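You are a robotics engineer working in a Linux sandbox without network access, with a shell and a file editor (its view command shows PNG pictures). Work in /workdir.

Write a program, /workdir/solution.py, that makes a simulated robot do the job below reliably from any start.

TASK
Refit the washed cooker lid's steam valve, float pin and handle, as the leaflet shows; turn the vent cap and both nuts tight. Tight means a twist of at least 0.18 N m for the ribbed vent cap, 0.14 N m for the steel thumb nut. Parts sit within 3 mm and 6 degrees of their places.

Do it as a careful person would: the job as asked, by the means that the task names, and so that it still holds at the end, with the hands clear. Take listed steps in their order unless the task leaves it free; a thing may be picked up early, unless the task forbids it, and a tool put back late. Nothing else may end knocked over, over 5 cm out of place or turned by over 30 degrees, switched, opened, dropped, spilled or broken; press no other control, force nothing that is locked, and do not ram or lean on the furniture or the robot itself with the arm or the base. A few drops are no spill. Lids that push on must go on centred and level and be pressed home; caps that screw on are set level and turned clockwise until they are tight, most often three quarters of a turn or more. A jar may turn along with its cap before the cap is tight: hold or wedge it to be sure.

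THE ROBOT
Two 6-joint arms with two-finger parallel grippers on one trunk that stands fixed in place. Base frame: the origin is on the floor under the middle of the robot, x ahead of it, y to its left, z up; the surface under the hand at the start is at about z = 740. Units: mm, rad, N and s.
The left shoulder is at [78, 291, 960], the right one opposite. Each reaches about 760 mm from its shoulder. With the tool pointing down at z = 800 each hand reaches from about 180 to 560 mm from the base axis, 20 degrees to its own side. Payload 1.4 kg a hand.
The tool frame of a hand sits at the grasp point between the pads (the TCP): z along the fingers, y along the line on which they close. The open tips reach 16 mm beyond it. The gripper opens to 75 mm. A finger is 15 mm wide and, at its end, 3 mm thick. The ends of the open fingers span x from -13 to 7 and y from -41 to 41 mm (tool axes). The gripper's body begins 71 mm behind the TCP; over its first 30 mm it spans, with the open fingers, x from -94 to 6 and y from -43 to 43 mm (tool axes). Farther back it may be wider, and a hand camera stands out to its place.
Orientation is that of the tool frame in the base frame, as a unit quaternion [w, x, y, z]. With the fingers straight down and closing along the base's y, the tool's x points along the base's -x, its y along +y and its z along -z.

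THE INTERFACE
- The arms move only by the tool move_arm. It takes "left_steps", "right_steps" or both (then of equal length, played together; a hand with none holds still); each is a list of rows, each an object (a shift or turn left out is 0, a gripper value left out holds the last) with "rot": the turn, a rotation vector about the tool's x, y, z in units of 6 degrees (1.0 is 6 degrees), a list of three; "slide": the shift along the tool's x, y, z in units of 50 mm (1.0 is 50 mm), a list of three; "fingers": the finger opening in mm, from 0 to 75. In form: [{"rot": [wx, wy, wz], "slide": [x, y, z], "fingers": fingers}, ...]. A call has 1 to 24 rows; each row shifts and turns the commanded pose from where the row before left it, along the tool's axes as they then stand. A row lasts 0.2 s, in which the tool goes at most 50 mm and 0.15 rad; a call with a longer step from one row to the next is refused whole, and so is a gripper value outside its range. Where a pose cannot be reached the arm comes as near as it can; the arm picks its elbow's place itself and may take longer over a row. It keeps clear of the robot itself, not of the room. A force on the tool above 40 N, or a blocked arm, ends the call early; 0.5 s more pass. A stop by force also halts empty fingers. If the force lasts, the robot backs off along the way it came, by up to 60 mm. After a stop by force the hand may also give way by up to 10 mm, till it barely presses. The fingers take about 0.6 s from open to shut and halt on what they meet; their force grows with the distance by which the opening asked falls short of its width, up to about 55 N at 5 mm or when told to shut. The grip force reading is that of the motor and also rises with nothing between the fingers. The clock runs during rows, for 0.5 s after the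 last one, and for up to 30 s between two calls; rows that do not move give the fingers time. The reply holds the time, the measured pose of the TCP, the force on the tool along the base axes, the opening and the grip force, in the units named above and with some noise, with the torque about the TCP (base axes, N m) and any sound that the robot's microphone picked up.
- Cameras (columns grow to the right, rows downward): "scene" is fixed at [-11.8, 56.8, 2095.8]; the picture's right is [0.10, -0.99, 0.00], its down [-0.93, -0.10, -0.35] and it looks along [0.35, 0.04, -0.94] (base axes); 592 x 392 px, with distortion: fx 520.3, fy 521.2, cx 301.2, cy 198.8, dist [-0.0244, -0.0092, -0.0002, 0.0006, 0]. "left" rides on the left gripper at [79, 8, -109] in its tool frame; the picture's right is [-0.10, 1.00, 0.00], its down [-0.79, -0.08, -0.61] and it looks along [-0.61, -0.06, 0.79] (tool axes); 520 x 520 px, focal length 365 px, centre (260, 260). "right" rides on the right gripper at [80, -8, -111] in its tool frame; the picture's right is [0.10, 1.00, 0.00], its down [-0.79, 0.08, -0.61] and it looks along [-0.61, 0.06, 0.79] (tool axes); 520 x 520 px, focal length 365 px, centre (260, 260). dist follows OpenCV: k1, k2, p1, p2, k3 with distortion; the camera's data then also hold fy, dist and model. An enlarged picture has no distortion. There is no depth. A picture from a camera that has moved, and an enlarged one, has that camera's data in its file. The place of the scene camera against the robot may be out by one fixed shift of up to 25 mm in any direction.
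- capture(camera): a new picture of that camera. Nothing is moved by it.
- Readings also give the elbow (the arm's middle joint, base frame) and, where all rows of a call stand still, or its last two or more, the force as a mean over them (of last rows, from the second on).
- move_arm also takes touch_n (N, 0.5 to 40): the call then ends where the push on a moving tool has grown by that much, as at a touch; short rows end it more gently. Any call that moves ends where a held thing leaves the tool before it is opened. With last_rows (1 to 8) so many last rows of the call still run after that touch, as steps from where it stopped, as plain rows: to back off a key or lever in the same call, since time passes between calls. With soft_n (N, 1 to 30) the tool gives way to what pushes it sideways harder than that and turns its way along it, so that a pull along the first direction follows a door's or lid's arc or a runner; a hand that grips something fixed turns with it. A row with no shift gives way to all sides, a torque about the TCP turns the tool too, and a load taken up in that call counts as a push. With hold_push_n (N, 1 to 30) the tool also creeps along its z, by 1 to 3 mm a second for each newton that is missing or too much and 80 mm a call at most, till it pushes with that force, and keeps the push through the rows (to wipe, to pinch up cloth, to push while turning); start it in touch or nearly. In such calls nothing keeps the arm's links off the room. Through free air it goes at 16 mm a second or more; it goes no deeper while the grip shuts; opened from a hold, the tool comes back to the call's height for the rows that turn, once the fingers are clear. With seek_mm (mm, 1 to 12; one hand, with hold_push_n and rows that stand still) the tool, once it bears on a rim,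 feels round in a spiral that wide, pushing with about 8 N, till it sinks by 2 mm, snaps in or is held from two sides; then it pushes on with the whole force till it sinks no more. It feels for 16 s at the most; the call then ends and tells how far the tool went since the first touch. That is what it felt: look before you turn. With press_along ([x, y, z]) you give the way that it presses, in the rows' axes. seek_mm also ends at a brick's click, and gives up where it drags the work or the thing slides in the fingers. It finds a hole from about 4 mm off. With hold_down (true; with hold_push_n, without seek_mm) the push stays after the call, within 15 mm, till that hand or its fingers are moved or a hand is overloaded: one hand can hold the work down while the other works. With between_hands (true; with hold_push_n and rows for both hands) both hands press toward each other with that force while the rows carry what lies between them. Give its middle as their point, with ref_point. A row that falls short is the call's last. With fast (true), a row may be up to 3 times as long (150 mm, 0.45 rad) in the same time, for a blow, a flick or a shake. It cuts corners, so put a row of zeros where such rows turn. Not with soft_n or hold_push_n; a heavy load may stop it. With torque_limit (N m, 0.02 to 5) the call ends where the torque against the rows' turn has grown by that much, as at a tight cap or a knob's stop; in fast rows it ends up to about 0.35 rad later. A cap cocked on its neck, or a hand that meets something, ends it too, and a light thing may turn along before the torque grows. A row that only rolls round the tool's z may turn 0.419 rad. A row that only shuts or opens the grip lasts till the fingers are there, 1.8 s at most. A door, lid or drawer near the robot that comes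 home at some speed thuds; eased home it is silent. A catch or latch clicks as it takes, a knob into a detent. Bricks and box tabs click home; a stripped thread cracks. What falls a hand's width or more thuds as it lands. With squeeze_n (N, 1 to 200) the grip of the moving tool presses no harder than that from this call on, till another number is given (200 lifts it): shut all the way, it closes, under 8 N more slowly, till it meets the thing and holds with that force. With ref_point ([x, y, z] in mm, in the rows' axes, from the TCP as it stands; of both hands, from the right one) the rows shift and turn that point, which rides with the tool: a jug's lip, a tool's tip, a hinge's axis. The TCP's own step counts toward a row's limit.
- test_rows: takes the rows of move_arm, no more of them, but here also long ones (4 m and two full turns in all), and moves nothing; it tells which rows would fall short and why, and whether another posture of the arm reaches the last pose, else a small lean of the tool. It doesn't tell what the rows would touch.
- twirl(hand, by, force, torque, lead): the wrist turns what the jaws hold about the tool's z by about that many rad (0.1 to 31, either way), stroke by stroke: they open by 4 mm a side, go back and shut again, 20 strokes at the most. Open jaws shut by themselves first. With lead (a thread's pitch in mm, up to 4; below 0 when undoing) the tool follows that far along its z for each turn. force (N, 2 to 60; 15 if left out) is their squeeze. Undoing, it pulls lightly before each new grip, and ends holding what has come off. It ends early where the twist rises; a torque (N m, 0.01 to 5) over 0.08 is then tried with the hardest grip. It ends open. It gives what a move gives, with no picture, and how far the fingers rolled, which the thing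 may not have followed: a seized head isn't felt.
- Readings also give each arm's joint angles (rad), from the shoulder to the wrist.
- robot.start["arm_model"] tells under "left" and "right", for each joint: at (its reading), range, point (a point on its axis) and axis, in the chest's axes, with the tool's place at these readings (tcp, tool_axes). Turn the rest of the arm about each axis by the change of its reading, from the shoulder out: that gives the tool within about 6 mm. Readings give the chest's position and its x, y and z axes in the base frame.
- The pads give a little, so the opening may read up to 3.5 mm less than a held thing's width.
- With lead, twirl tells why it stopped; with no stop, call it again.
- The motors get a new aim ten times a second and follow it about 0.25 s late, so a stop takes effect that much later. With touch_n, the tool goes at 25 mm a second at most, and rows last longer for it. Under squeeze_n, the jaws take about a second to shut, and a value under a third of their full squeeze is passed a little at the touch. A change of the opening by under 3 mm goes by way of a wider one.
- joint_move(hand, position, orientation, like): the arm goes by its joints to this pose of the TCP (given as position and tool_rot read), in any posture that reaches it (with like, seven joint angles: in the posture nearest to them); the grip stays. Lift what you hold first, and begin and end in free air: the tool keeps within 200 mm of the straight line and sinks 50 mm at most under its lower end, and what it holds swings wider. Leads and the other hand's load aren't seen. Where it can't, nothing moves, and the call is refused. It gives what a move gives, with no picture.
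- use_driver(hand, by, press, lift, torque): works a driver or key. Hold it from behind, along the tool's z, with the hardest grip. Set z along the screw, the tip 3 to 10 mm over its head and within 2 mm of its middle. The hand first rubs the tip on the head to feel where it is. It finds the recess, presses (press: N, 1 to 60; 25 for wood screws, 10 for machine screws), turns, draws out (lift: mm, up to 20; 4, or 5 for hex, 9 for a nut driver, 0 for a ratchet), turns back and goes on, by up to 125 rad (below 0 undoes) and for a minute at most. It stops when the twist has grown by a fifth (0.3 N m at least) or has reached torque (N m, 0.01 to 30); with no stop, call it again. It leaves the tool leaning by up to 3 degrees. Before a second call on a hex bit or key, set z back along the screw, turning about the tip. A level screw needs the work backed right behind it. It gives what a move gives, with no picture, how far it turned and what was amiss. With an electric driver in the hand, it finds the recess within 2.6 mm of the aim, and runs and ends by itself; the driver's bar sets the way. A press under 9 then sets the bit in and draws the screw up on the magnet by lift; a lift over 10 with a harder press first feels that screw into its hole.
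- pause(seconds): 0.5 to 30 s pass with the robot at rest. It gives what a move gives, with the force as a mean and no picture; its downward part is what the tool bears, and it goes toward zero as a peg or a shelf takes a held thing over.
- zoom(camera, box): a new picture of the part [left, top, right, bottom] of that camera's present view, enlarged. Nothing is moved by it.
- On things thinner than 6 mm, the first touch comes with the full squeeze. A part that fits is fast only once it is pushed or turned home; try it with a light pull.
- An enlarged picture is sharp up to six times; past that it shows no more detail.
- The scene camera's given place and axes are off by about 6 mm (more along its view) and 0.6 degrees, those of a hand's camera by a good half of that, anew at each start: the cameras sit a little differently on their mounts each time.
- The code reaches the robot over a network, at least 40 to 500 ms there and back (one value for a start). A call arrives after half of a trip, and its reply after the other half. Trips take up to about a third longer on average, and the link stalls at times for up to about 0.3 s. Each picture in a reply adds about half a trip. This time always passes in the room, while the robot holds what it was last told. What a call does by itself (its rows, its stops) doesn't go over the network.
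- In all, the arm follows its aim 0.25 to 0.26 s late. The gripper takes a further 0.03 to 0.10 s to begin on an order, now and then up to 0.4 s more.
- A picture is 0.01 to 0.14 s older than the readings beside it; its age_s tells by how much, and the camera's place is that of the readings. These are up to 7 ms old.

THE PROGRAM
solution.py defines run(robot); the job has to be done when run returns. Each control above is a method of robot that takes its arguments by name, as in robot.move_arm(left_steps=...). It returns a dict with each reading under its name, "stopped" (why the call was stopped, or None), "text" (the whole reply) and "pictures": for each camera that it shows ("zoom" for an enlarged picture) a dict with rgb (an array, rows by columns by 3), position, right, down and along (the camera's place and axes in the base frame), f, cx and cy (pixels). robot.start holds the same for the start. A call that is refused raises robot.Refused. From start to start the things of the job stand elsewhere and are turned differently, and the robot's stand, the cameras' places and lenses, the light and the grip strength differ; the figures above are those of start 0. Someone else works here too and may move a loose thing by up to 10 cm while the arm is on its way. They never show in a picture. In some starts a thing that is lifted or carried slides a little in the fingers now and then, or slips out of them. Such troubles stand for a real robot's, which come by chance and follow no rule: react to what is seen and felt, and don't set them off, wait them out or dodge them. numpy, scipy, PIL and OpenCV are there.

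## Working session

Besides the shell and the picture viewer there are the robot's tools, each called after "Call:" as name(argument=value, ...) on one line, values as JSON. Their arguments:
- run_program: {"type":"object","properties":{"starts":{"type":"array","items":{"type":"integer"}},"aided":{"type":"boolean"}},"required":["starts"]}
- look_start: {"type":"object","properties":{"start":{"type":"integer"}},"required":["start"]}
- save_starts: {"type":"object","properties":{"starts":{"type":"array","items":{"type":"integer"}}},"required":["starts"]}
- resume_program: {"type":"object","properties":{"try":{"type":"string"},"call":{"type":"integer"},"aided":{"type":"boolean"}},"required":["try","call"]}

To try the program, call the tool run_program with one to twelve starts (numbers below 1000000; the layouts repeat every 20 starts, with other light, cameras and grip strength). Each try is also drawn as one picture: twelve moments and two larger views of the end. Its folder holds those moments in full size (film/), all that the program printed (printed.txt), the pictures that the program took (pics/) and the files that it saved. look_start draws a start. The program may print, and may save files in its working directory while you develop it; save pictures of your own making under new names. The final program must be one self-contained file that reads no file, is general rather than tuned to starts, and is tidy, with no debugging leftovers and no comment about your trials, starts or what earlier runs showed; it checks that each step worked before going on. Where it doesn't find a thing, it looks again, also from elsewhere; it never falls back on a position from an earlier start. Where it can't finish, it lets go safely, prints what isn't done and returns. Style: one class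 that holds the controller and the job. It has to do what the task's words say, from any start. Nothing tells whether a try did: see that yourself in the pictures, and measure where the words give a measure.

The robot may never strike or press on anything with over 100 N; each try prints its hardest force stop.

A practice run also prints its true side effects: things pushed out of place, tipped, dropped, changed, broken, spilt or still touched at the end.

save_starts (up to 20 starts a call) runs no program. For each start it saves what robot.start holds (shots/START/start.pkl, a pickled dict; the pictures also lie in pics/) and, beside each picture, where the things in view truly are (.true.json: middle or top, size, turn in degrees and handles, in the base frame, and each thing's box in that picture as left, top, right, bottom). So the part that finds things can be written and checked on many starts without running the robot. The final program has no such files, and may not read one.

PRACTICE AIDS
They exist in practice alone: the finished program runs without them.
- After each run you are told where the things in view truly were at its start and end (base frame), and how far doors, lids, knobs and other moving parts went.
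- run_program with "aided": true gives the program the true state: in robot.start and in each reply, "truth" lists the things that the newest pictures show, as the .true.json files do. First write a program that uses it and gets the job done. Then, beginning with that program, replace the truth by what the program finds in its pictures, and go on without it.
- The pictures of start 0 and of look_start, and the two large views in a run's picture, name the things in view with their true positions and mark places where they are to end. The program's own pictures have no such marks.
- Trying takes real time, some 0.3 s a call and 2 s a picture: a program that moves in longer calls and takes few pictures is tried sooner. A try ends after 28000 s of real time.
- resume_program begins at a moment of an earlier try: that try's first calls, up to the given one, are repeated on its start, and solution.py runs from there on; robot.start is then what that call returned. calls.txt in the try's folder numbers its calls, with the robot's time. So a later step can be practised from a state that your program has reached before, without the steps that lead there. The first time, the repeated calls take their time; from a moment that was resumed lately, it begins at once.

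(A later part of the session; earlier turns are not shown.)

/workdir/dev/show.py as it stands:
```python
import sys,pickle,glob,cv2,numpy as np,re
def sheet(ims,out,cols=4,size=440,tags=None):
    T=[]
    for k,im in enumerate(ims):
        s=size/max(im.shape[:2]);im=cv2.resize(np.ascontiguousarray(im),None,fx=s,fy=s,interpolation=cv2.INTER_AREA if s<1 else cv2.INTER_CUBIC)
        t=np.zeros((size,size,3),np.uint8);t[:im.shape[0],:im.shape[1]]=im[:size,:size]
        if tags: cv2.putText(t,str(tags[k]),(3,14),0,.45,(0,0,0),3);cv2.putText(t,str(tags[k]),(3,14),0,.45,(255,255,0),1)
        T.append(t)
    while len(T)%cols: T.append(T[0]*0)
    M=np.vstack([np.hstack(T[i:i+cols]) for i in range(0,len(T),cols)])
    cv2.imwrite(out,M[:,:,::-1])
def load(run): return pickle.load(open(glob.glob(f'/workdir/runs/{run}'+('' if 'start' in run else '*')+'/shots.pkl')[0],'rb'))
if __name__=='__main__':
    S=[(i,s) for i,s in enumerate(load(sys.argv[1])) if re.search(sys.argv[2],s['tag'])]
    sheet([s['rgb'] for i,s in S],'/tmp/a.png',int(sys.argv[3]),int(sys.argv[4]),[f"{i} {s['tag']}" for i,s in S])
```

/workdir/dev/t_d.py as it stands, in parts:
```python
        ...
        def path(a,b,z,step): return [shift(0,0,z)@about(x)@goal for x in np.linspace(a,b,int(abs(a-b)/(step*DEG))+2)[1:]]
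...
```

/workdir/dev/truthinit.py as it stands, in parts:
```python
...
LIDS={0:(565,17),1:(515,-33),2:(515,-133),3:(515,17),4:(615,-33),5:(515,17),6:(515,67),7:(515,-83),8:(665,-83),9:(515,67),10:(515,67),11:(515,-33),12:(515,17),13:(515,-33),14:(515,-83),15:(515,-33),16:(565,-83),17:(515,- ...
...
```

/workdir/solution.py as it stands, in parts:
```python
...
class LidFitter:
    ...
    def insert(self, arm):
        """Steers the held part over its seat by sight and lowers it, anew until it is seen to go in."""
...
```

Call:
run_program(starts=[240,241,242,243,244,245,246,247,248,249,250,251])

```text
start 240: the program ran to its end; ended at 1369 s after 904 calls; force stops 0; side effects: none; picture: runs/042_start240/film.png
truly, at the start (base frame, mm): orange sealing ring middle [334.0, 97.0, 744.0], turned -85.0 degrees; steam valve body middle [637.0, 426.0, 766.0], turned -74.0 degrees; steel valve ball middle [426.0, 461.0, 748.0], turned 12.0 degrees; red float pin middle [405.0, 407.0, 748.0], turned 89.0 degrees; bow handle middle [472.0, -286.0, 760.0], turned -148.0 degrees; ribbed vent cap middle [676.0, 314.0, 771.0], turned -179.0 degrees; steel thumb nut middle [534.0, -176.0, 759.0], turned -73.0 degrees; steel thumb nut middle [397.0, 31.0, 747.0], turned 97.0 degrees; spare cooker lid middle [565.0, 17.0, 776.0], turned -90.0 degrees; grey work board middle [610.0, 147.0, 755.0], turned -90.0 degrees
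truly, at the end (base frame, mm): orange sealing ring middle [606.0, 51.0, 782.0], turned -46.0 degrees; red float pin middle [603.0, -39.0, 790.0], turned 136.0 degrees; bow handle middle [525.0, 18.0, 798.0], turned -91.0 degrees; ribbed vent cap middle [606.0, 51.0, 805.0], turned 135.0 degrees; steel thumb nut middle [524.0, -54.0, 792.0], turned -86.0 degrees; steel thumb nut middle [526.0, 90.0, 792.0], turned 84.0 degrees; rice cooker plug middle [278.0, -748.0, 778.0], turned -90.0 degrees
truly, parts that move: power strip switch turns from -12 (shut) to 12 (open) degrees: 12 at the start, 12 to 12 on the way, 12 at the end
The vent cap stands firm against 0.79 N m
The left nut stands firm against 0.36 N m
The right nut stands firm against 0.30 N m
Done: the sealing ring, 0.5 mm and 0.1 degrees off
Done: the valve body, 0.3 mm and 0.1 degrees off
Done: the valve ball, 0.3 mm and 0.0 degrees off
Done: the vent cap, 0.4 mm and 0.3 degrees off
Done: the float pin, 0.4 mm and 0.2 degrees off
Done: the handle, 0.5 mm and 0.7 degrees off
Done: the left nut, 0.1 mm and 0.3 degrees off
Done: the right nut, 0.5 mm and 0.9 degrees off

start 241: the program ran to its end; ended at 1333 s after 881 calls; force stops 0; side effects: none; picture: runs/042_start241/film.png
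truly, at the start (base frame, mm): orange sealing ring middle [598.0, 134.0, 756.0], turned -119.0 degrees; steam valve body middle [354.0, 288.0, 754.0], turned 135.0 degrees; steel valve ball middle [357.0, 378.0, 748.0], turned 177.0 degrees; red float pin middle [392.0, 236.0, 751.0], turned 0.0 degrees; bow handle middle [510.0, -198.0, 772.0], turned 0.0 degrees; ribbed vent cap middle [614.0, 318.0, 771.0], turned -139.0 degrees; steel thumb nut middle [388.0, -223.0, 747.0], turned -8.0 degrees; steel thumb nut middle [589.0, -255.0, 759.0], turned -141.0 degrees; spare cooker lid middle [515.0, -33.0, 776.0], turned -90.0 degrees; grey work board middle [560.0, 97.0, 755.0], turned -90.0 degrees
truly, at the end (base frame, mm): orange sealing ring middle [555.0, 1.0, 782.0], turned -137.0 degrees; red float pin middle [554.0, -89.0, 790.0], turned 30.0 degrees; bow handle middle [475.0, -32.0, 798.0], turned 89.0 degrees; ribbed vent cap middle [556.0, 1.0, 805.0], turned 175.0 degrees; steel thumb nut middle [476.0, 40.0, 792.0], turned -7.0 degrees; steel thumb nut middle [474.0, -104.0, 792.0], turned -142.0 degrees; rice cooker plug middle [228.0, -798.0, 778.0], turned -90.0 degrees
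The vent cap stands firm against 0.75 N m
The left nut stands firm against 0.32 N m
The right nut stands firm against 0.31 N m
Done: the sealing ring, 0.3 mm and 0.1 degrees off
Done: the valve body, 0.5 mm and 0.1 degrees off
Done: the valve ball, 0.2 mm and 0.0 degrees off
Done: the vent cap, 0.2 mm and 0.5 degrees off
Done: the float pin, 0.8 mm and 0.7 degrees off
Done: the handle, 0.6 mm and 0.2 degrees off
Done: the left nut, 0.2 mm and 0.5 degrees off
Done: the right nut, 0.5 mm and 0.2 degrees off

start 242: the program ran to its end; ended at 1442 s after 906 calls; force stops 0; side effects: none; picture: runs/042_start242/film.png
truly, at the start (base frame, mm): orange sealing ring middle [280.0, -19.0, 744.0], turned 29.0 degrees; steam valve body middle [603.0, 105.0, 766.0], turned 92.0 degrees; steel valve ball middle [595.0, 294.0, 760.0], turned 46.0 degrees; red float pin middle [435.0, 359.0, 763.0], turned 87.0 degrees; bow handle middle [386.0, -328.0, 760.0], turned -93.0 degrees; ribbed vent cap middle [529.0, 85.0, 771.0], turned -45.0 degrees; steel thumb nut middle [500.0, -288.0, 759.0], turned 69.0 degrees; steel thumb nut middle [596.0, -380.0, 759.0], turned -29.0 degrees; spare cooker lid middle [515.0, -133.0, 776.0], turned -90.0 degrees; grey work board middle [560.0, -3.0, 755.0], turned -90.0 degrees
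truly, at the end (base frame, mm): orange sealing ring middle [556.0, -99.0, 782.0], turned -19.0 degrees; red float pin middle [553.0, -189.0, 790.0], turned -5.0 degrees; bow handle middle [475.0, -133.0, 798.0], turned 89.0 degrees; ribbed vent cap middle [556.0, -99.0, 805.0], turned -89.0 degrees; steel thumb nut middle [476.0, -60.0, 792.0], turned 65.0 degrees; steel thumb nut middle [474.0, -204.0, 792.0], turned -29.0 degrees; spare cooker lid middle [515.0, -133.0, 776.0], turned -91.0 degrees
The vent cap stands firm against 0.64 N m
The left nut stands firm against 0.33 N m
The right nut stands firm against 0.35 N m
Done: the sealing ring, 0.2 mm and 0.1 degrees off
Done: the valve body, 0.1 mm and 0.2 degrees off
Done: the valve ball, 0.5 mm and 0.0 degrees off
Done: the vent cap, 0.3 mm and 0.5 degrees off
Done: the float pin, 0.3 mm and 1.2 degrees off
Done: the handle, 1.0 mm and 0.6 degrees off
Done: the left nut, 0.5 mm and 0.5 degrees off
Done: the right nut, 0.8 mm and 1.2 degrees off

start 243: the program ran to its end; ended at 1472 s after 911 calls; force stops 0; side effects: none; picture: runs/042_start243/film.png
truly, at the start (base frame, mm): orange sealing ring middle [497.0, 178.0, 756.0], turned -36.0 degrees; steam valve body middle [467.0, 330.0, 766.0], turned -42.0 degrees; steel valve ball middle [535.0, 487.0, 760.0], turned -17.0 degrees; red float pin middle [352.0, 140.0, 751.0], turned 28.0 degrees; bow handle middle [378.0, -133.0, 769.0], turned 171.0 degrees; ribbed vent cap middle [629.0, 362.0, 771.0], turned -178.0 degrees; steel thumb nut middle [593.0, -202.0, 759.0], turned -8.0 degrees; steel thumb nut middle [400.0, -193.0, 750.0], turned -118.0 degrees; spare cooker lid middle [515.0, 17.0, 776.0], turned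 -90.0 degrees
truly, at the end (base frame, mm): orange sealing ring middle [556.0, 51.0, 782.0], turned -23.0 degrees; red float pin middle [553.0, -39.0, 790.0], turned -4.0 degrees; bow handle middle [475.0, 18.0, 798.0], turned -91.0 degrees; ribbed vent cap middle [556.0, 51.0, 805.0], turned 137.0 degrees; steel thumb nut middle [474.0, -54.0, 792.0], turned -27.0 degrees; steel thumb nut middle [476.0, 90.0, 792.0], turned 11.0 degrees; power strip switch middle [395.0, -748.0, 781.0], turned to 12.0 degrees (shut -12.0, open 12.0)
truly, parts that move: power strip switch turns from -12 (shut) to 12 (open) degrees: 12 at the start, 12 to 12 on the way, 12 at the end
The vent cap stands firm against 0.77 N m
The left nut stands firm against 0.30 N m
The right nut stands firm against 0.41 N m
Done: the sealing ring, 0.8 mm and 0.4 degrees off
Done: the valve body, 0.7 mm and 0.5 degrees off
Done: the valve ball, 0.7 mm and 0.0 degrees off
Done: the vent cap, 0.4 mm and 0.3 degrees off
Done: the float pin, 0.6 mm and 1.3 degrees off
Done: the handle, 1.5 mm and 0.5 degrees off
Done: the left nut, 0.5 mm and 0.2 degrees off
Done: the right nut, 1.0 mm and 0.3 degrees off

start 244: the program ran to its end; ended at 2282 s after 1274 calls; force stops 0; side effects: none; picture: runs/042_start244/film.png
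truly, at the start (base frame, mm): orange sealing ring middle [370.0, 274.0, 744.0], turned -121.0 degrees; steam valve body middle [496.0, 196.0, 760.0], turned 99.0 degrees; steel valve ball middle [544.0, 475.0, 760.0], turned 131.0 degrees; red float pin middle [498.0, 414.0, 751.0], turned 90.0 degrees; bow handle middle [470.0, -308.0, 760.0], turned -42.0 degrees; ribbed vent cap middle [733.0, 215.0, 771.0], turned -116.0 degrees; steel thumb nut middle [474.0, -151.0, 747.0], turned -30.0 degrees; steel thumb nut middle [667.0, -275.0, 759.0], turned -125.0 degrees; spare cooker lid middle [615.0, -33.0, 776.0], turned -90.0 degrees
truly, at the end (base frame, mm): orange sealing ring middle [657.0, 2.0, 782.0], turned 149.0 degrees; red float pin middle [655.0, -89.0, 790.0], turned 0.0 degrees; bow handle middle [576.0, -32.0, 798.0], turned 89.0 degrees; ribbed vent cap middle [656.0, 1.0, 805.0], turned -163.0 degrees; steel thumb nut middle [577.0, 40.0, 792.0], turned -60.0 degrees; steel thumb nut middle [574.0, -104.0, 792.0], turned -145.0 degrees
The vent cap stands firm against 1.17 N m
Setback: the handle is not where it was
Setback: the left hand falls short of its goal
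Setback: the left hand falls short of its goal
The left nut stands firm against 0.46 N m
The right nut stands firm against 0.32 N m
Done: the sealing ring, 1.0 mm and 0.2 degrees off
Done: the valve body, 0.3 mm and 0.1 degrees off
Done: the valve ball, 0.7 mm and 0.0 degrees off
Done: the vent cap, 0.5 mm and 0.2 degrees off
Done: the float pin, 0.2 mm and 1.1 degrees off
Done: the handle, 0.8 mm and 0.2 degrees off
Done: the left nut, 0.6 mm and 0.5 degrees off
Done: the right nut, 0.1 mm and 0.2 degrees off

start 245: the program ran to its end; ended at 1322 s after 819 calls; force stops 0; side effects: none; picture: runs/042_start245/film.png
truly, at the start (base frame, mm): orange sealing ring middle [414.0, 282.0, 756.0], turned 77.0 degrees; steam valve body middle [551.0, 388.0, 766.0], turned 128.0 degrees; steel valve ball middle [628.0, 171.0, 760.0], turned -109.0 degrees; red float pin middle [544.0, 185.0, 763.0], turned 166.0 degrees; bow handle middle [352.0, -161.0, 760.0], turned -105.0 degrees; ribbed vent cap middle [461.0, 537.0, 769.0], turned -159.0 degrees; steel thumb nut middle [520.0, -223.0, 759.0], turned -143.0 degrees; steel thumb nut middle [432.0, -261.0, 747.0], turned 39.0 degrees; spare cooker lid middle [515.0, 17.0, 776.0], turned -90.0 degrees
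truly, at the end (base frame, mm): orange sealing ring middle [556.0, 51.0, 782.0], turned 45.0 degrees; red float pin middle [554.0, -39.0, 790.0], turned 135.0 degrees; bow handle middle [475.0, 18.0, 798.0], turned -91.0 degrees; ribbed vent cap middle [556.0, 51.0, 805.0], turned 127.0 degrees; steel thumb nut middle [476.0, 90.0, 792.0], turned -164.0 degrees; steel thumb nut middle [474.0, -54.0, 792.0], turned 36.0 degrees; rice cooker plug middle [228.0, -748.0, 778.0], turned -90.0 degrees; power strip switch middle [395.0, -748.0, 781.0], turned to 12.0 degrees (shut -12.0, open 12.0)
truly, parts that move: power strip switch turns from -12 (shut) to 12 (open) degrees: 12 at the start, 12 to 12 on the way, 12 at the end
Setback: the valve body is not where it was
The vent cap stands firm against 0.47 N m
The left nut stands firm against 0.45 N m
The right nut stands firm against 0.34 N m
Done: the sealing ring, 0.3 mm and 0.3 degrees off
Done: the valve body, 0.5 mm and 0.2 degrees off
Done: the valve ball, 0.7 mm and 0.0 degrees off
Done: the vent cap, 0.4 mm and 0.3 degrees off
Done: the float pin, 0.4 mm and 0.9 degrees off
Done: the handle, 0.6 mm and 0.1 degrees off
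Done: the left nut, 0.5 mm and 0.2 degrees off
Done: the right nut, 0.6 mm and 1.6 degrees off

start 246: the program ran to its end; ended at 1750 s after 945 calls; force stops 0; side effects: none; picture: runs/042_start246/film.png
truly, at the start (base frame, mm): orange sealing ring middle [261.0, 394.0, 744.0], turned 170.0 degrees; steam valve body middle [501.0, 509.0, 766.0], turned 122.0 degrees; steel valve ball middle [488.0, 324.0, 760.0], turned 18.0 degrees; red float pin middle [574.0, 523.0, 763.0], turned -179.0 degrees; bow handle middle [609.0, -137.0, 772.0], turned -119.0 degrees; ribbed vent cap middle [364.0, 347.0, 759.0], turned 45.0 degrees; steel thumb nut middle [418.0, -108.0, 759.0], turned 175.0 degrees; steel thumb nut middle [380.0, -38.0, 747.0], turned -17.0 degrees; rice cooker plug middle [228.0, -698.0, 778.0], turned -90.0 degrees; grey work board middle [560.0, 197.0, 755.0], turned -90.0 degrees; spare cooker lid middle [515.0, 67.0, 776.0], turned -90.0 degrees
truly, at the end (base frame, mm): orange sealing ring middle [556.0, 101.0, 782.0], turned -162.0 degrees; red float pin middle [554.0, 11.0, 790.0], turned 136.0 degrees; bow handle middle [475.0, 68.0, 798.0], turned -91.0 degrees; ribbed vent cap middle [556.0, 101.0, 805.0], turned -13.0 degrees; steel thumb nut middle [474.0, -4.0, 792.0], turned 140.0 degrees; steel thumb nut middle [476.0, 140.0, 792.0], turned -21.0 degrees; rice cooker plug middle [228.0, -698.0, 778.0], turned -90.0 degrees; power strip switch middle [395.0, -698.0, 781.0], turned to 12.0 degrees (shut -12.0, open 12.0); rice cooker cord middle [97.0, -755.0, 769.0]; grey work board middle [560.0, 197.0, 755.0], turned -90.0 degrees
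truly, parts that move: power strip switch turns from -12 (shut) to 12 (open) degrees: 12 at the start, 12 to 12 on the way, 12 at the end
Setback: the vent cap is not where it was
The vent cap stands firm against 0.63 N m
The left nut stands firm against 0.35 N m
The right nut stands firm against 0.37 N m
Done: the sealing ring, 0.4 mm and 0.2 degrees off
Done: the valve body, 0.8 mm and 0.2 degrees off
Done: the valve ball, 0.8 mm and 0.0 degrees off
Done: the vent cap, 0.4 mm and 0.5 degrees off
Done: the float pin, 0.3 mm and 1.0 degrees off
Done: the handle, 0.5 mm and 0.2 degrees off
Done: the left nut, 0.2 mm and 0.8 degrees off
Done: the right nut, 0.2 mm and 0.2 degrees off

start 247: the program ran to its end; ended at 1579 s after 843 calls; force stops 0; side effects: none; picture: runs/042_start247/film.png
truly, at the start (base frame, mm): orange sealing ring middle [497.0, 163.0, 756.0], turned 95.0 degrees; steam valve body middle [564.0, 276.0, 766.0], turned 103.0 degrees; steel valve ball middle [487.0, 60.0, 760.0], turned -38.0 degrees; red float pin middle [425.0, 253.0, 763.0], turned 5.0 degrees; bow handle middle [375.0, -257.0, 768.0], turned -14.0 degrees; ribbed vent cap middle [369.0, 215.0, 759.0], turned 10.0 degrees; steel thumb nut middle [347.0, -40.0, 747.0], turned -115.0 degrees; steel thumb nut middle [357.0, -108.0, 747.0], turned 101.0 degrees; spare cooker lid middle [515.0, -83.0, 776.0], turned -90.0 degrees; grey work board middle [560.0, 47.0, 755.0], turned -90.0 degrees
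truly, at the end (base frame, mm): orange sealing ring middle [556.0, -49.0, 782.0], turned 64.0 degrees; red float pin middle [553.0, -139.0, 790.0], turned 4.0 degrees; bow handle middle [475.0, -81.0, 798.0], turned 89.0 degrees; ribbed vent cap middle [556.0, -49.0, 805.0], turned 21.0 degrees; steel thumb nut middle [476.0, -10.0, 792.0], turned -135.0 degrees; steel thumb nut middle [474.0, -154.0, 792.0], turned 54.0 degrees
The vent cap stands firm against 0.91 N m
The left nut stands firm against 0.36 N m
The right nut stands firm against 0.35 N m
Done: the sealing ring, 0.5 mm and 0.3 degrees off
Done: the valve body, 0.7 mm and 0.1 degrees off
Done: the valve ball, 0.7 mm and 0.0 degrees off
Done: the vent cap, 0.5 mm and 0.1 degrees off
Done: the float pin, 0.2 mm and 0.9 degrees off
Done: the handle, 1.0 mm and 0.1 degrees off
Done: the left nut, 0.4 mm and 0.3 degrees off
Done: the right nut, 1.2 mm and 0.3 degrees off

start 248: the program ran to its end; ended at 2140 s after 1392 calls; force stops 0; side effects: none; picture: runs/042_start248/film.png
truly, at the start (base frame, mm): orange sealing ring middle [465.0, 284.0, 744.0], turned -73.0 degrees; steam valve body middle [501.0, 117.0, 754.0], turned 126.0 degrees; steel valve ball middle [496.0, 215.0, 748.0], turned 9.0 degrees; red float pin middle [755.0, 159.0, 763.0], turned 128.0 degrees; bow handle middle [519.0, -323.0, 760.0], turned 131.0 degrees; ribbed vent cap middle [576.0, 197.0, 771.0], turned -159.0 degrees; steel thumb nut middle [544.0, -200.0, 747.0], turned 134.0 degrees; steel thumb nut middle [712.0, -345.0, 747.0], turned 51.0 degrees
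truly, at the end (base frame, mm): orange sealing ring middle [706.0, -48.0, 782.0], turned -149.0 degrees; red float pin middle [704.0, -138.0, 790.0], turned 73.0 degrees; bow handle middle [625.0, -83.0, 798.0], turned -91.0 degrees; ribbed vent cap middle [706.0, -49.0, 805.0], turned 125.0 degrees; steel thumb nut middle [627.0, -10.0, 792.0], turned 84.0 degrees; steel thumb nut middle [624.0, -154.0, 792.0], turned -8.0 degrees
The vent cap stands firm against 0.88 N m
Setback: the float pin sits badly in the fingers
The left nut stands firm against 0.35 N m
The right nut stands firm against 0.32 N m
Done: the sealing ring, 0.8 mm and 0.3 degrees off
Done: the valve body, 1.2 mm and 0.5 degrees off
Done: the valve ball, 0.2 mm and 0.0 degrees off
Done: the vent cap, 0.3 mm and 0.3 degrees off
Done: the float pin, 0.5 mm and 1.0 degrees off
Done: the handle, 0.3 mm and 0.3 degrees off
Done: the left nut, 0.6 mm and 0.9 degrees off
Done: the right nut, 0.4 mm and 1.3 degrees off

start 249: the program ran to its end; ended at 1192 s after 844 calls; force stops 0; side effects: none; picture: runs/042_start249/film.png
truly, at the start (base frame, mm): orange sealing ring middle [429.0, 581.0, 753.0], turned -32.0 degrees; steam valve body middle [547.0, 226.0, 766.0], turned 11.0 degrees; steel valve ball middle [577.0, 390.0, 760.0], turned -81.0 degrees; red float pin middle [393.0, 414.0, 751.0], turned 57.0 degrees; bow handle middle [578.0, -149.0, 772.0], turned -77.0 degrees; ribbed vent cap middle [391.0, 227.0, 766.0], turned -37.0 degrees; steel thumb nut middle [386.0, -209.0, 747.0], turned -50.0 degrees; steel thumb nut middle [516.0, -196.0, 747.0], turned -26.0 degrees; spare cooker lid middle [515.0, 67.0, 776.0], turned -90.0 degrees; grey work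 board middle [560.0, 197.0, 755.0], turned -90.0 degrees
truly, at the end (base frame, mm): orange sealing ring middle [557.0, 101.0, 782.0], turned -126.0 degrees; red float pin middle [554.0, 11.0, 790.0], turned 11.0 degrees; bow handle middle [475.0, 68.0, 798.0], turned -91.0 degrees; ribbed vent cap middle [556.0, 101.0, 805.0], turned -127.0 degrees; steel thumb nut middle [476.0, 140.0, 792.0], turned -60.0 degrees; steel thumb nut middle [474.0, -4.0, 792.0], turned -31.0 degrees; grey work board middle [560.0, 197.0, 755.0], turned -90.0 degrees
The vent cap stands firm against 0.83 N m
Setback: the left nut is not where it was
The left nut stands firm against 0.49 N m
The right nut stands firm against 0.36 N m
Done: the sealing ring, 0.9 mm and 0.2 degrees off
Done: the valve body, 0.6 mm and 0.2 degrees off
Done: the valve ball, 0.5 mm and 0.0 degrees off
Done: the vent cap, 0.3 mm and 0.5 degrees off
Done: the float pin, 0.5 mm and 0.5 degrees off
Done: the handle, 0.8 mm and 0.4 degrees off
Done: the left nut, 0.1 mm and 0.6 degrees off
Done: the right nut, 0.3 mm and 0.5 degrees off

start 250: the program ran to its end; ended at 1251 s after 842 calls; force stops 0; side effects: none; picture: runs/042_start250/film.png
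truly, at the start (base frame, mm): orange sealing ring middle [324.0, 128.0, 744.0], turned -93.0 degrees; steam valve body middle [348.0, 218.0, 754.0], turned -7.0 degrees; steel valve ball middle [612.0, 392.0, 760.0], turned 60.0 degrees; red float pin middle [473.0, 543.0, 763.0], turned 16.0 degrees; bow handle middle [545.0, -99.0, 772.0], turned -157.0 degrees; ribbed vent cap middle [615.0, 249.0, 771.0], turned 104.0 degrees; steel thumb nut middle [478.0, -240.0, 747.0], turned -121.0 degrees; steel thumb nut middle [361.0, -105.0, 747.0], turned -71.0 degrees; spare cooker lid middle [515.0, 67.0, 776.0], turned -90.0 degrees; grey work board middle [560.0, 197.0, 755.0], turned -90.0 degrees
truly, at the end (base frame, mm): orange sealing ring middle [555.0, 102.0, 782.0], turned -82.0 degrees; red float pin middle [554.0, 11.0, 790.0], turned -53.0 degrees; bow handle middle [475.0, 68.0, 798.0], turned -91.0 degrees; ribbed vent cap middle [556.0, 101.0, 805.0], turned 76.0 degrees; steel thumb nut middle [474.0, -4.0, 792.0], turned -120.0 degrees; steel thumb nut middle [476.0, 140.0, 792.0], turned -69.0 degrees; rice cooker plug middle [228.0, -698.0, 778.0], turned -90.0 degrees; power strip switch middle [395.0, -698.0, 781.0], turned to 12.0 degrees (shut -12.0, open 12.0); rice cooker cord middle [97.0, -755.0, 769.0]; grey work board middle [560.0, 197.0, 755.0], turned -90.0 degrees
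truly, parts that move: power strip switch turns from -12 (shut) to 12 (open) degrees: 12 at the start, 12 to 12 on the way, 12 at the end
The vent cap stands firm against 0.57 N m
The left nut stands firm against 0.32 N m
The right nut stands firm against 0.30 N m
Done: the sealing ring, 1.1 mm and 0.4 degrees off
Done: the valve body, 0.4 mm and 0.2 degrees off
Done: the valve ball, 0.4 mm and 0.0 degrees off
Done: the vent cap, 0.5 mm and 0.2 degrees off
Done: the float pin, 0.3 mm and 1.0 degrees off
Done: the handle, 1.0 mm and 0.4 degrees off
Done: the left nut, 0.1 mm and 0.6 degrees off
Done: the right nut, 0.2 mm and 0.1 degrees off

start 251: the program ran to its end; ended at 1437 s after 863 calls; force stops 0; side effects: none; picture: runs/042_start251/film.png
truly, at the start (base frame, mm): orange sealing ring middle [297.0, 216.0, 744.0], turned -27.0 degrees; steam valve body middle [522.0, 175.0, 766.0], turned 143.0 degrees; steel valve ball middle [458.0, 426.0, 760.0], turned 69.0 degrees; red float pin middle [361.0, 83.0, 751.0], turned -56.0 degrees; bow handle middle [356.0, -219.0, 750.0], turned -104.0 degrees; ribbed vent cap middle [468.0, 277.0, 771.0], turned -50.0 degrees; steel thumb nut middle [539.0, -329.0, 747.0], turned -150.0 degrees; steel thumb nut middle [350.0, -22.0, 747.0], turned 23.0 degrees; spare cooker lid middle [515.0, -33.0, 776.0], turned -90.0 degrees; grey work board middle [560.0, 97.0, 755.0], turned -90.0 degrees
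truly, at the end (base frame, mm): orange sealing ring middle [556.0, 0.0, 782.0], turned 45.0 degrees; red float pin middle [554.0, -89.0, 790.0], turned -73.0 degrees; bow handle middle [475.0, -32.0, 798.0], turned -91.0 degrees; ribbed vent cap middle [556.0, 1.0, 805.0], turned -97.0 degrees; steel thumb nut middle [474.0, -104.0, 792.0], turned -162.0 degrees; steel thumb nut middle [476.0, 40.0, 792.0], turned -8.0 degrees
The vent cap stands firm against 0.93 N m
The left nut stands firm against 0.30 N m
The right nut stands firm against 0.33 N m
Done: the sealing ring, 0.2 mm and 0.2 degrees off
Done: the valve body, 0.5 mm and 0.1 degrees off
Done: the valve ball, 0.2 mm and 0.0 degrees off
Done: the vent cap, 0.3 mm and 0.3 degrees off
Done: the float pin, 0.6 mm and 0.1 degrees off
Done: the handle, 1.3 mm and 0.2 degrees off
Done: the left nut, 0.2 mm and 0.7 degrees off
Done: the right nut, 0.8 mm and 0.2 degrees off
```

```bash
cd /workdir; cmp solution.py dev/clean_042.py && echo same; cat > dev/hid.py <<'E'
# hid.py RUN: for each try, the last enlarged picture that shows the ring before the cap goes on, and the end view
import sys,glob,cv2,os,json,numpy as np
sys.path.insert(0,'/workdir/dev')
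from show import sheet
import truthinit
ims=[];tags=[]
for d in sorted(glob.glob(f'/workdir/runs/{sys.argv[1]}_start*')):
    n=int(d.split('start')[1]);lx,ly=truthinit.LIDS[n%20];P=np.array([lx+41,ly+34,809.])
    fs=sorted(glob.glob(d+'/pics/*_zoom.json'),key=lambda f:int(os.path.basename(f).split('_')[0]));best=None
    for f in fs:
        j=json.load(open(f));r=P-j['position'];dist=np.linalg.norm(r);span=520*(r@j['along'])/j['f']
        if 175<dist<255 and r@j['along']/dist>.9 and 1580<j['f']*215/ (215*.95)<1720:
            im=cv2.imread(f[:-4]+'png')[:,:,::-1].astype(float)
            if ((im[...,0]>1.7*im[...,1])&(im[...,1]>1.25*im[...,2])).mean()>.04: best=f;break
    if best: ims.append(cv2.imread(best[:-4]+'png')[:,:,::-1]);tags.append(f'{n} {os.path.basename(best)[:-5]}')
    else: print('none',n)
sheet(ims,'/tmp/a.png',6,260,tags)
E
python3 dev/hid.py 042
```

```text
same
none 242
none 246
```

View /tmp/a.png

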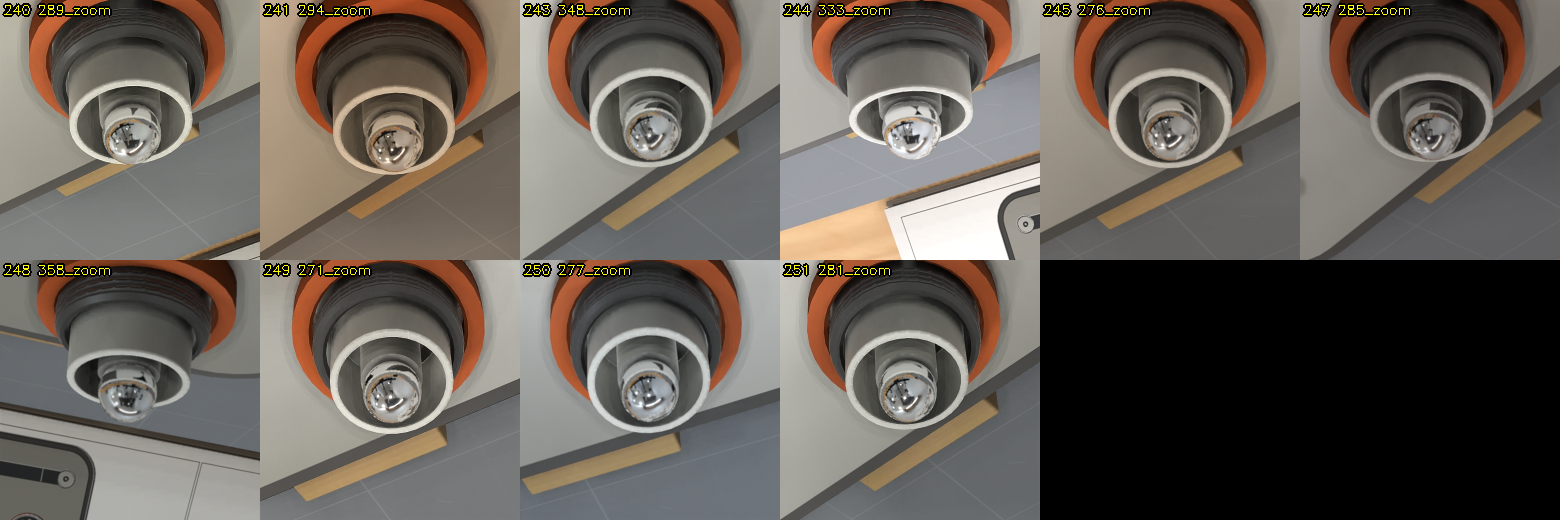

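View /workdir/runs/042_start248/film.png

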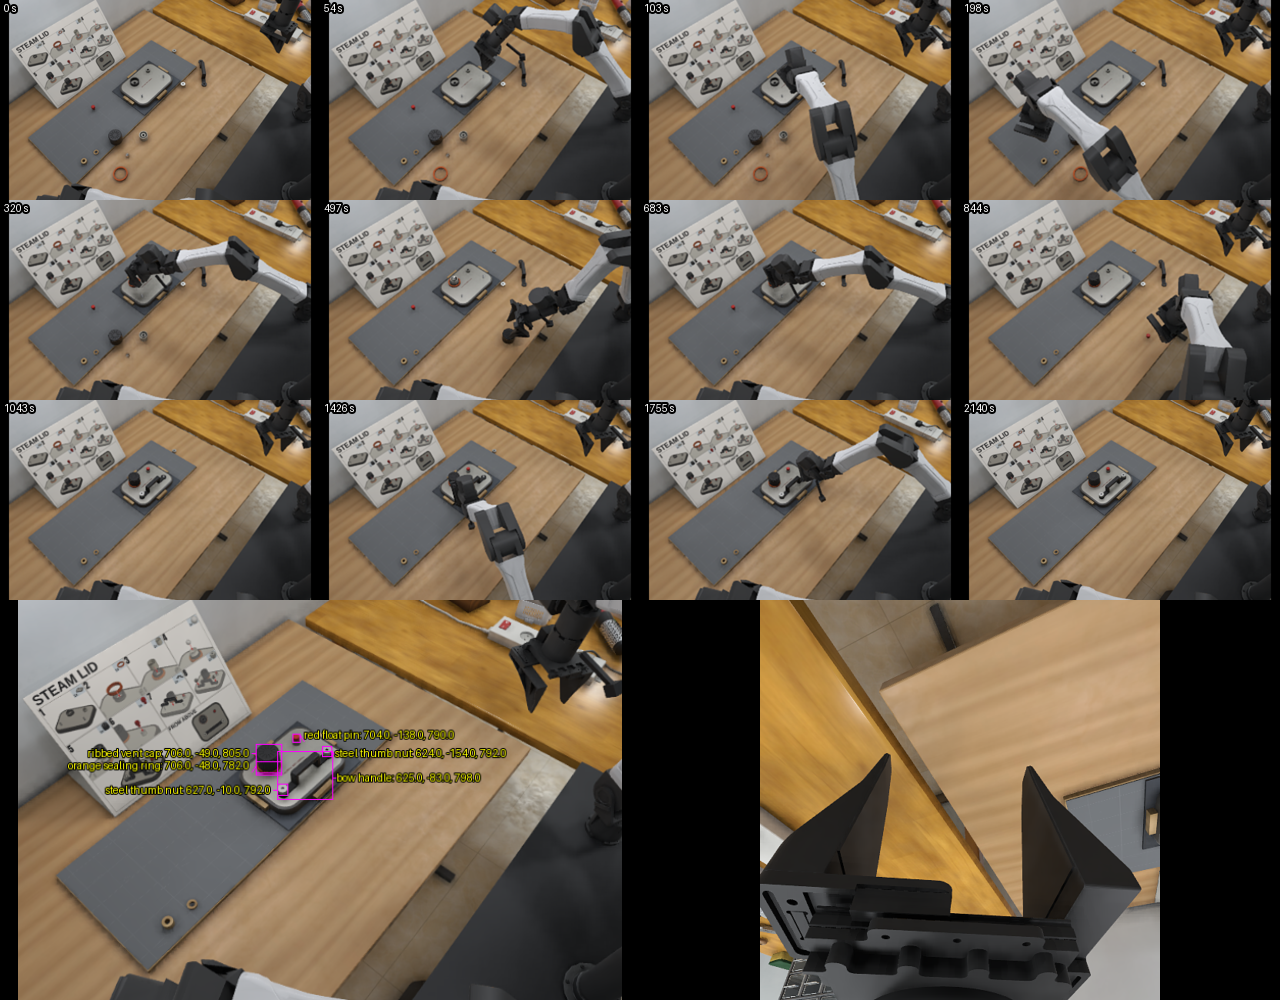

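```bash
cd /workdir; sed -i 's/if ((im\[...,0\]>1.7\*im\[...,1\])&(im\[...,1\]>1.25\*im\[...,2\])).mean()>.04/if (im[...,0]>1.6*im[...,1]).mean()>.02/' dev/hid.py; python3 dev/hid.py 042; cp /tmp/a.png /tmp/b.png; python3 - <<'E'
import glob,cv2,os,sys
sys.path.insert(0,'/workdir/dev')
from show import sheet
fs=sorted(glob.glob('/workdir/runs/042_start248/pics/*_zoom.png'),key=lambda f:int(os.path.basename(f).split('_')[0]))
S=[]
for f in fs:
    k=int(os.path.basename(f).split('_')[0])
    if 520<k<760:
        im=cv2.imread(f)[:,:,::-1];a=im.astype(float)
        if ((a[...,0]>2*a[...,1])&(a[...,1]<1.2*a[...,2])).mean()>.004: S.append((k,im))
sheet([s[1] for s in S[:21]],'/tmp/a.png',7,220,[s[0] for s in S[:21]])
E
```

```text
none 242
none 246
```

View /tmp/b.png

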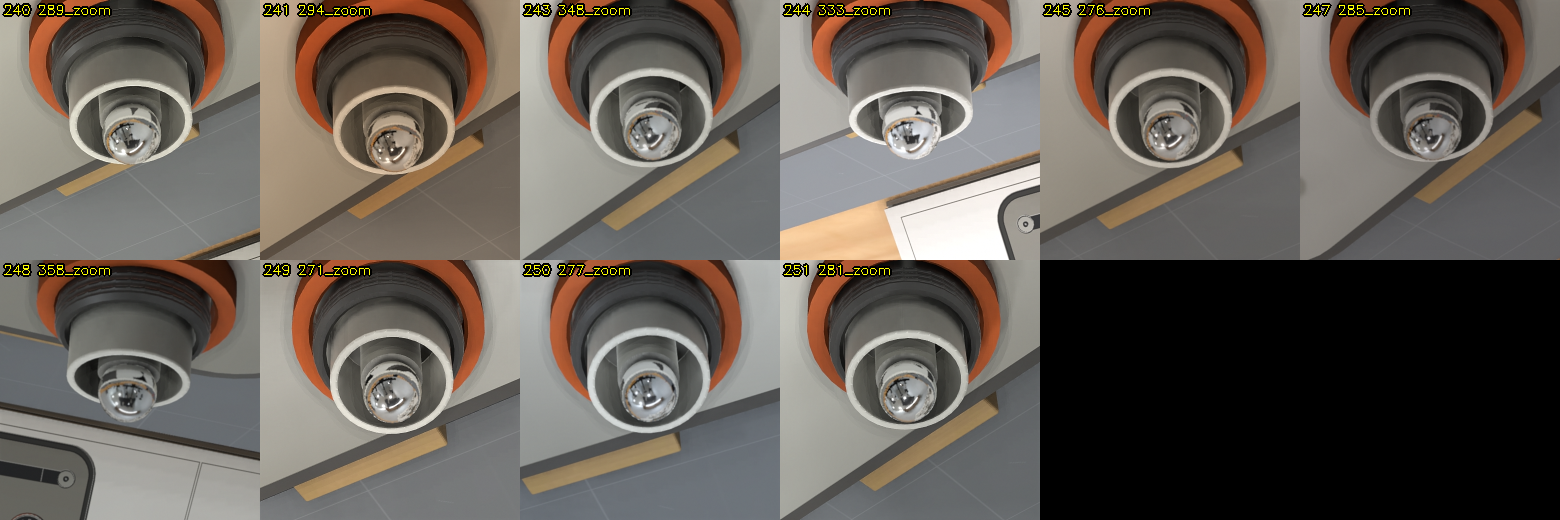

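View /tmp/a.png

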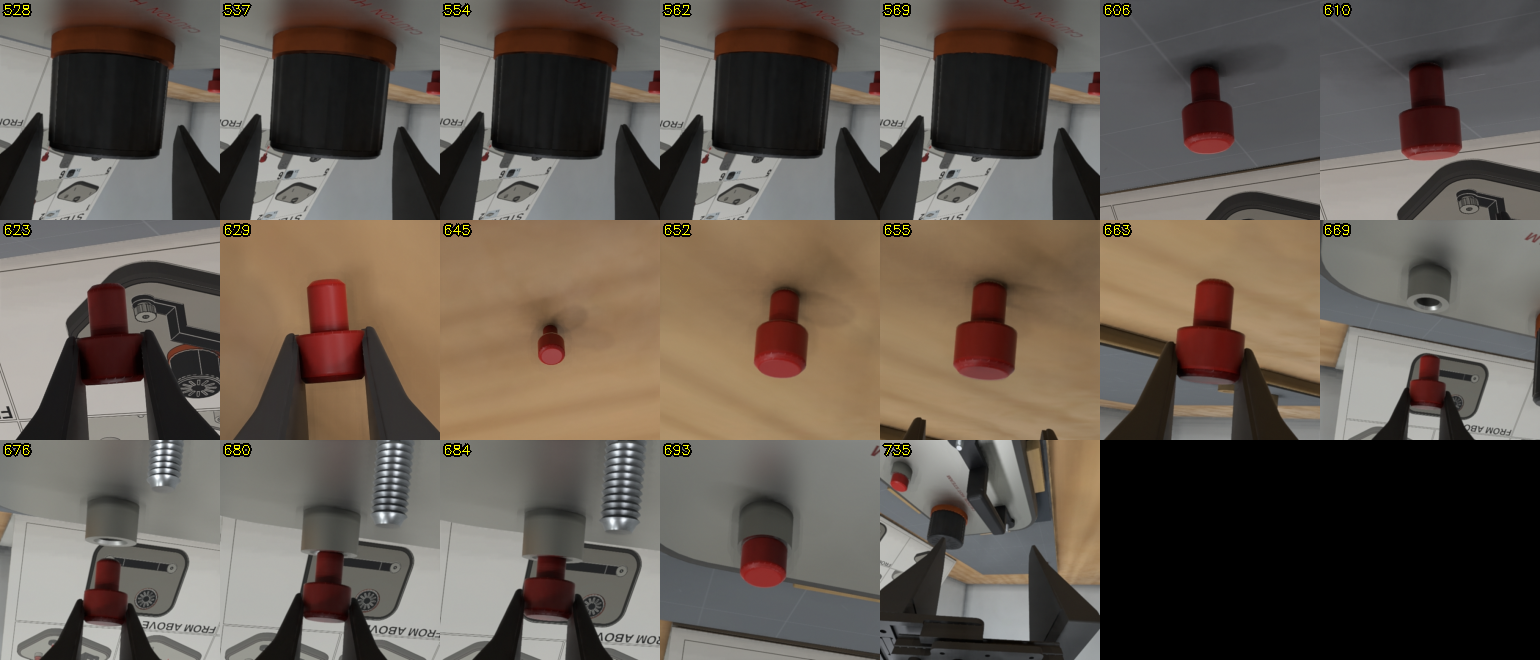

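```bash
cd /workdir; python3 - <<'E'
s=open('dev/hid.py').read()
s=s.replace("if 175<dist<255 and r@j['along']/dist>.9 and 1580<j['f']*215/ (215*.95)<1720:","if 165<dist<270 and r@j['along']/dist>.85 and 1480<j['f']<1800:")
open('dev/hid.py','w').write(s)
E
python3 dev/hid.py 042
```

```text
(no output)
```

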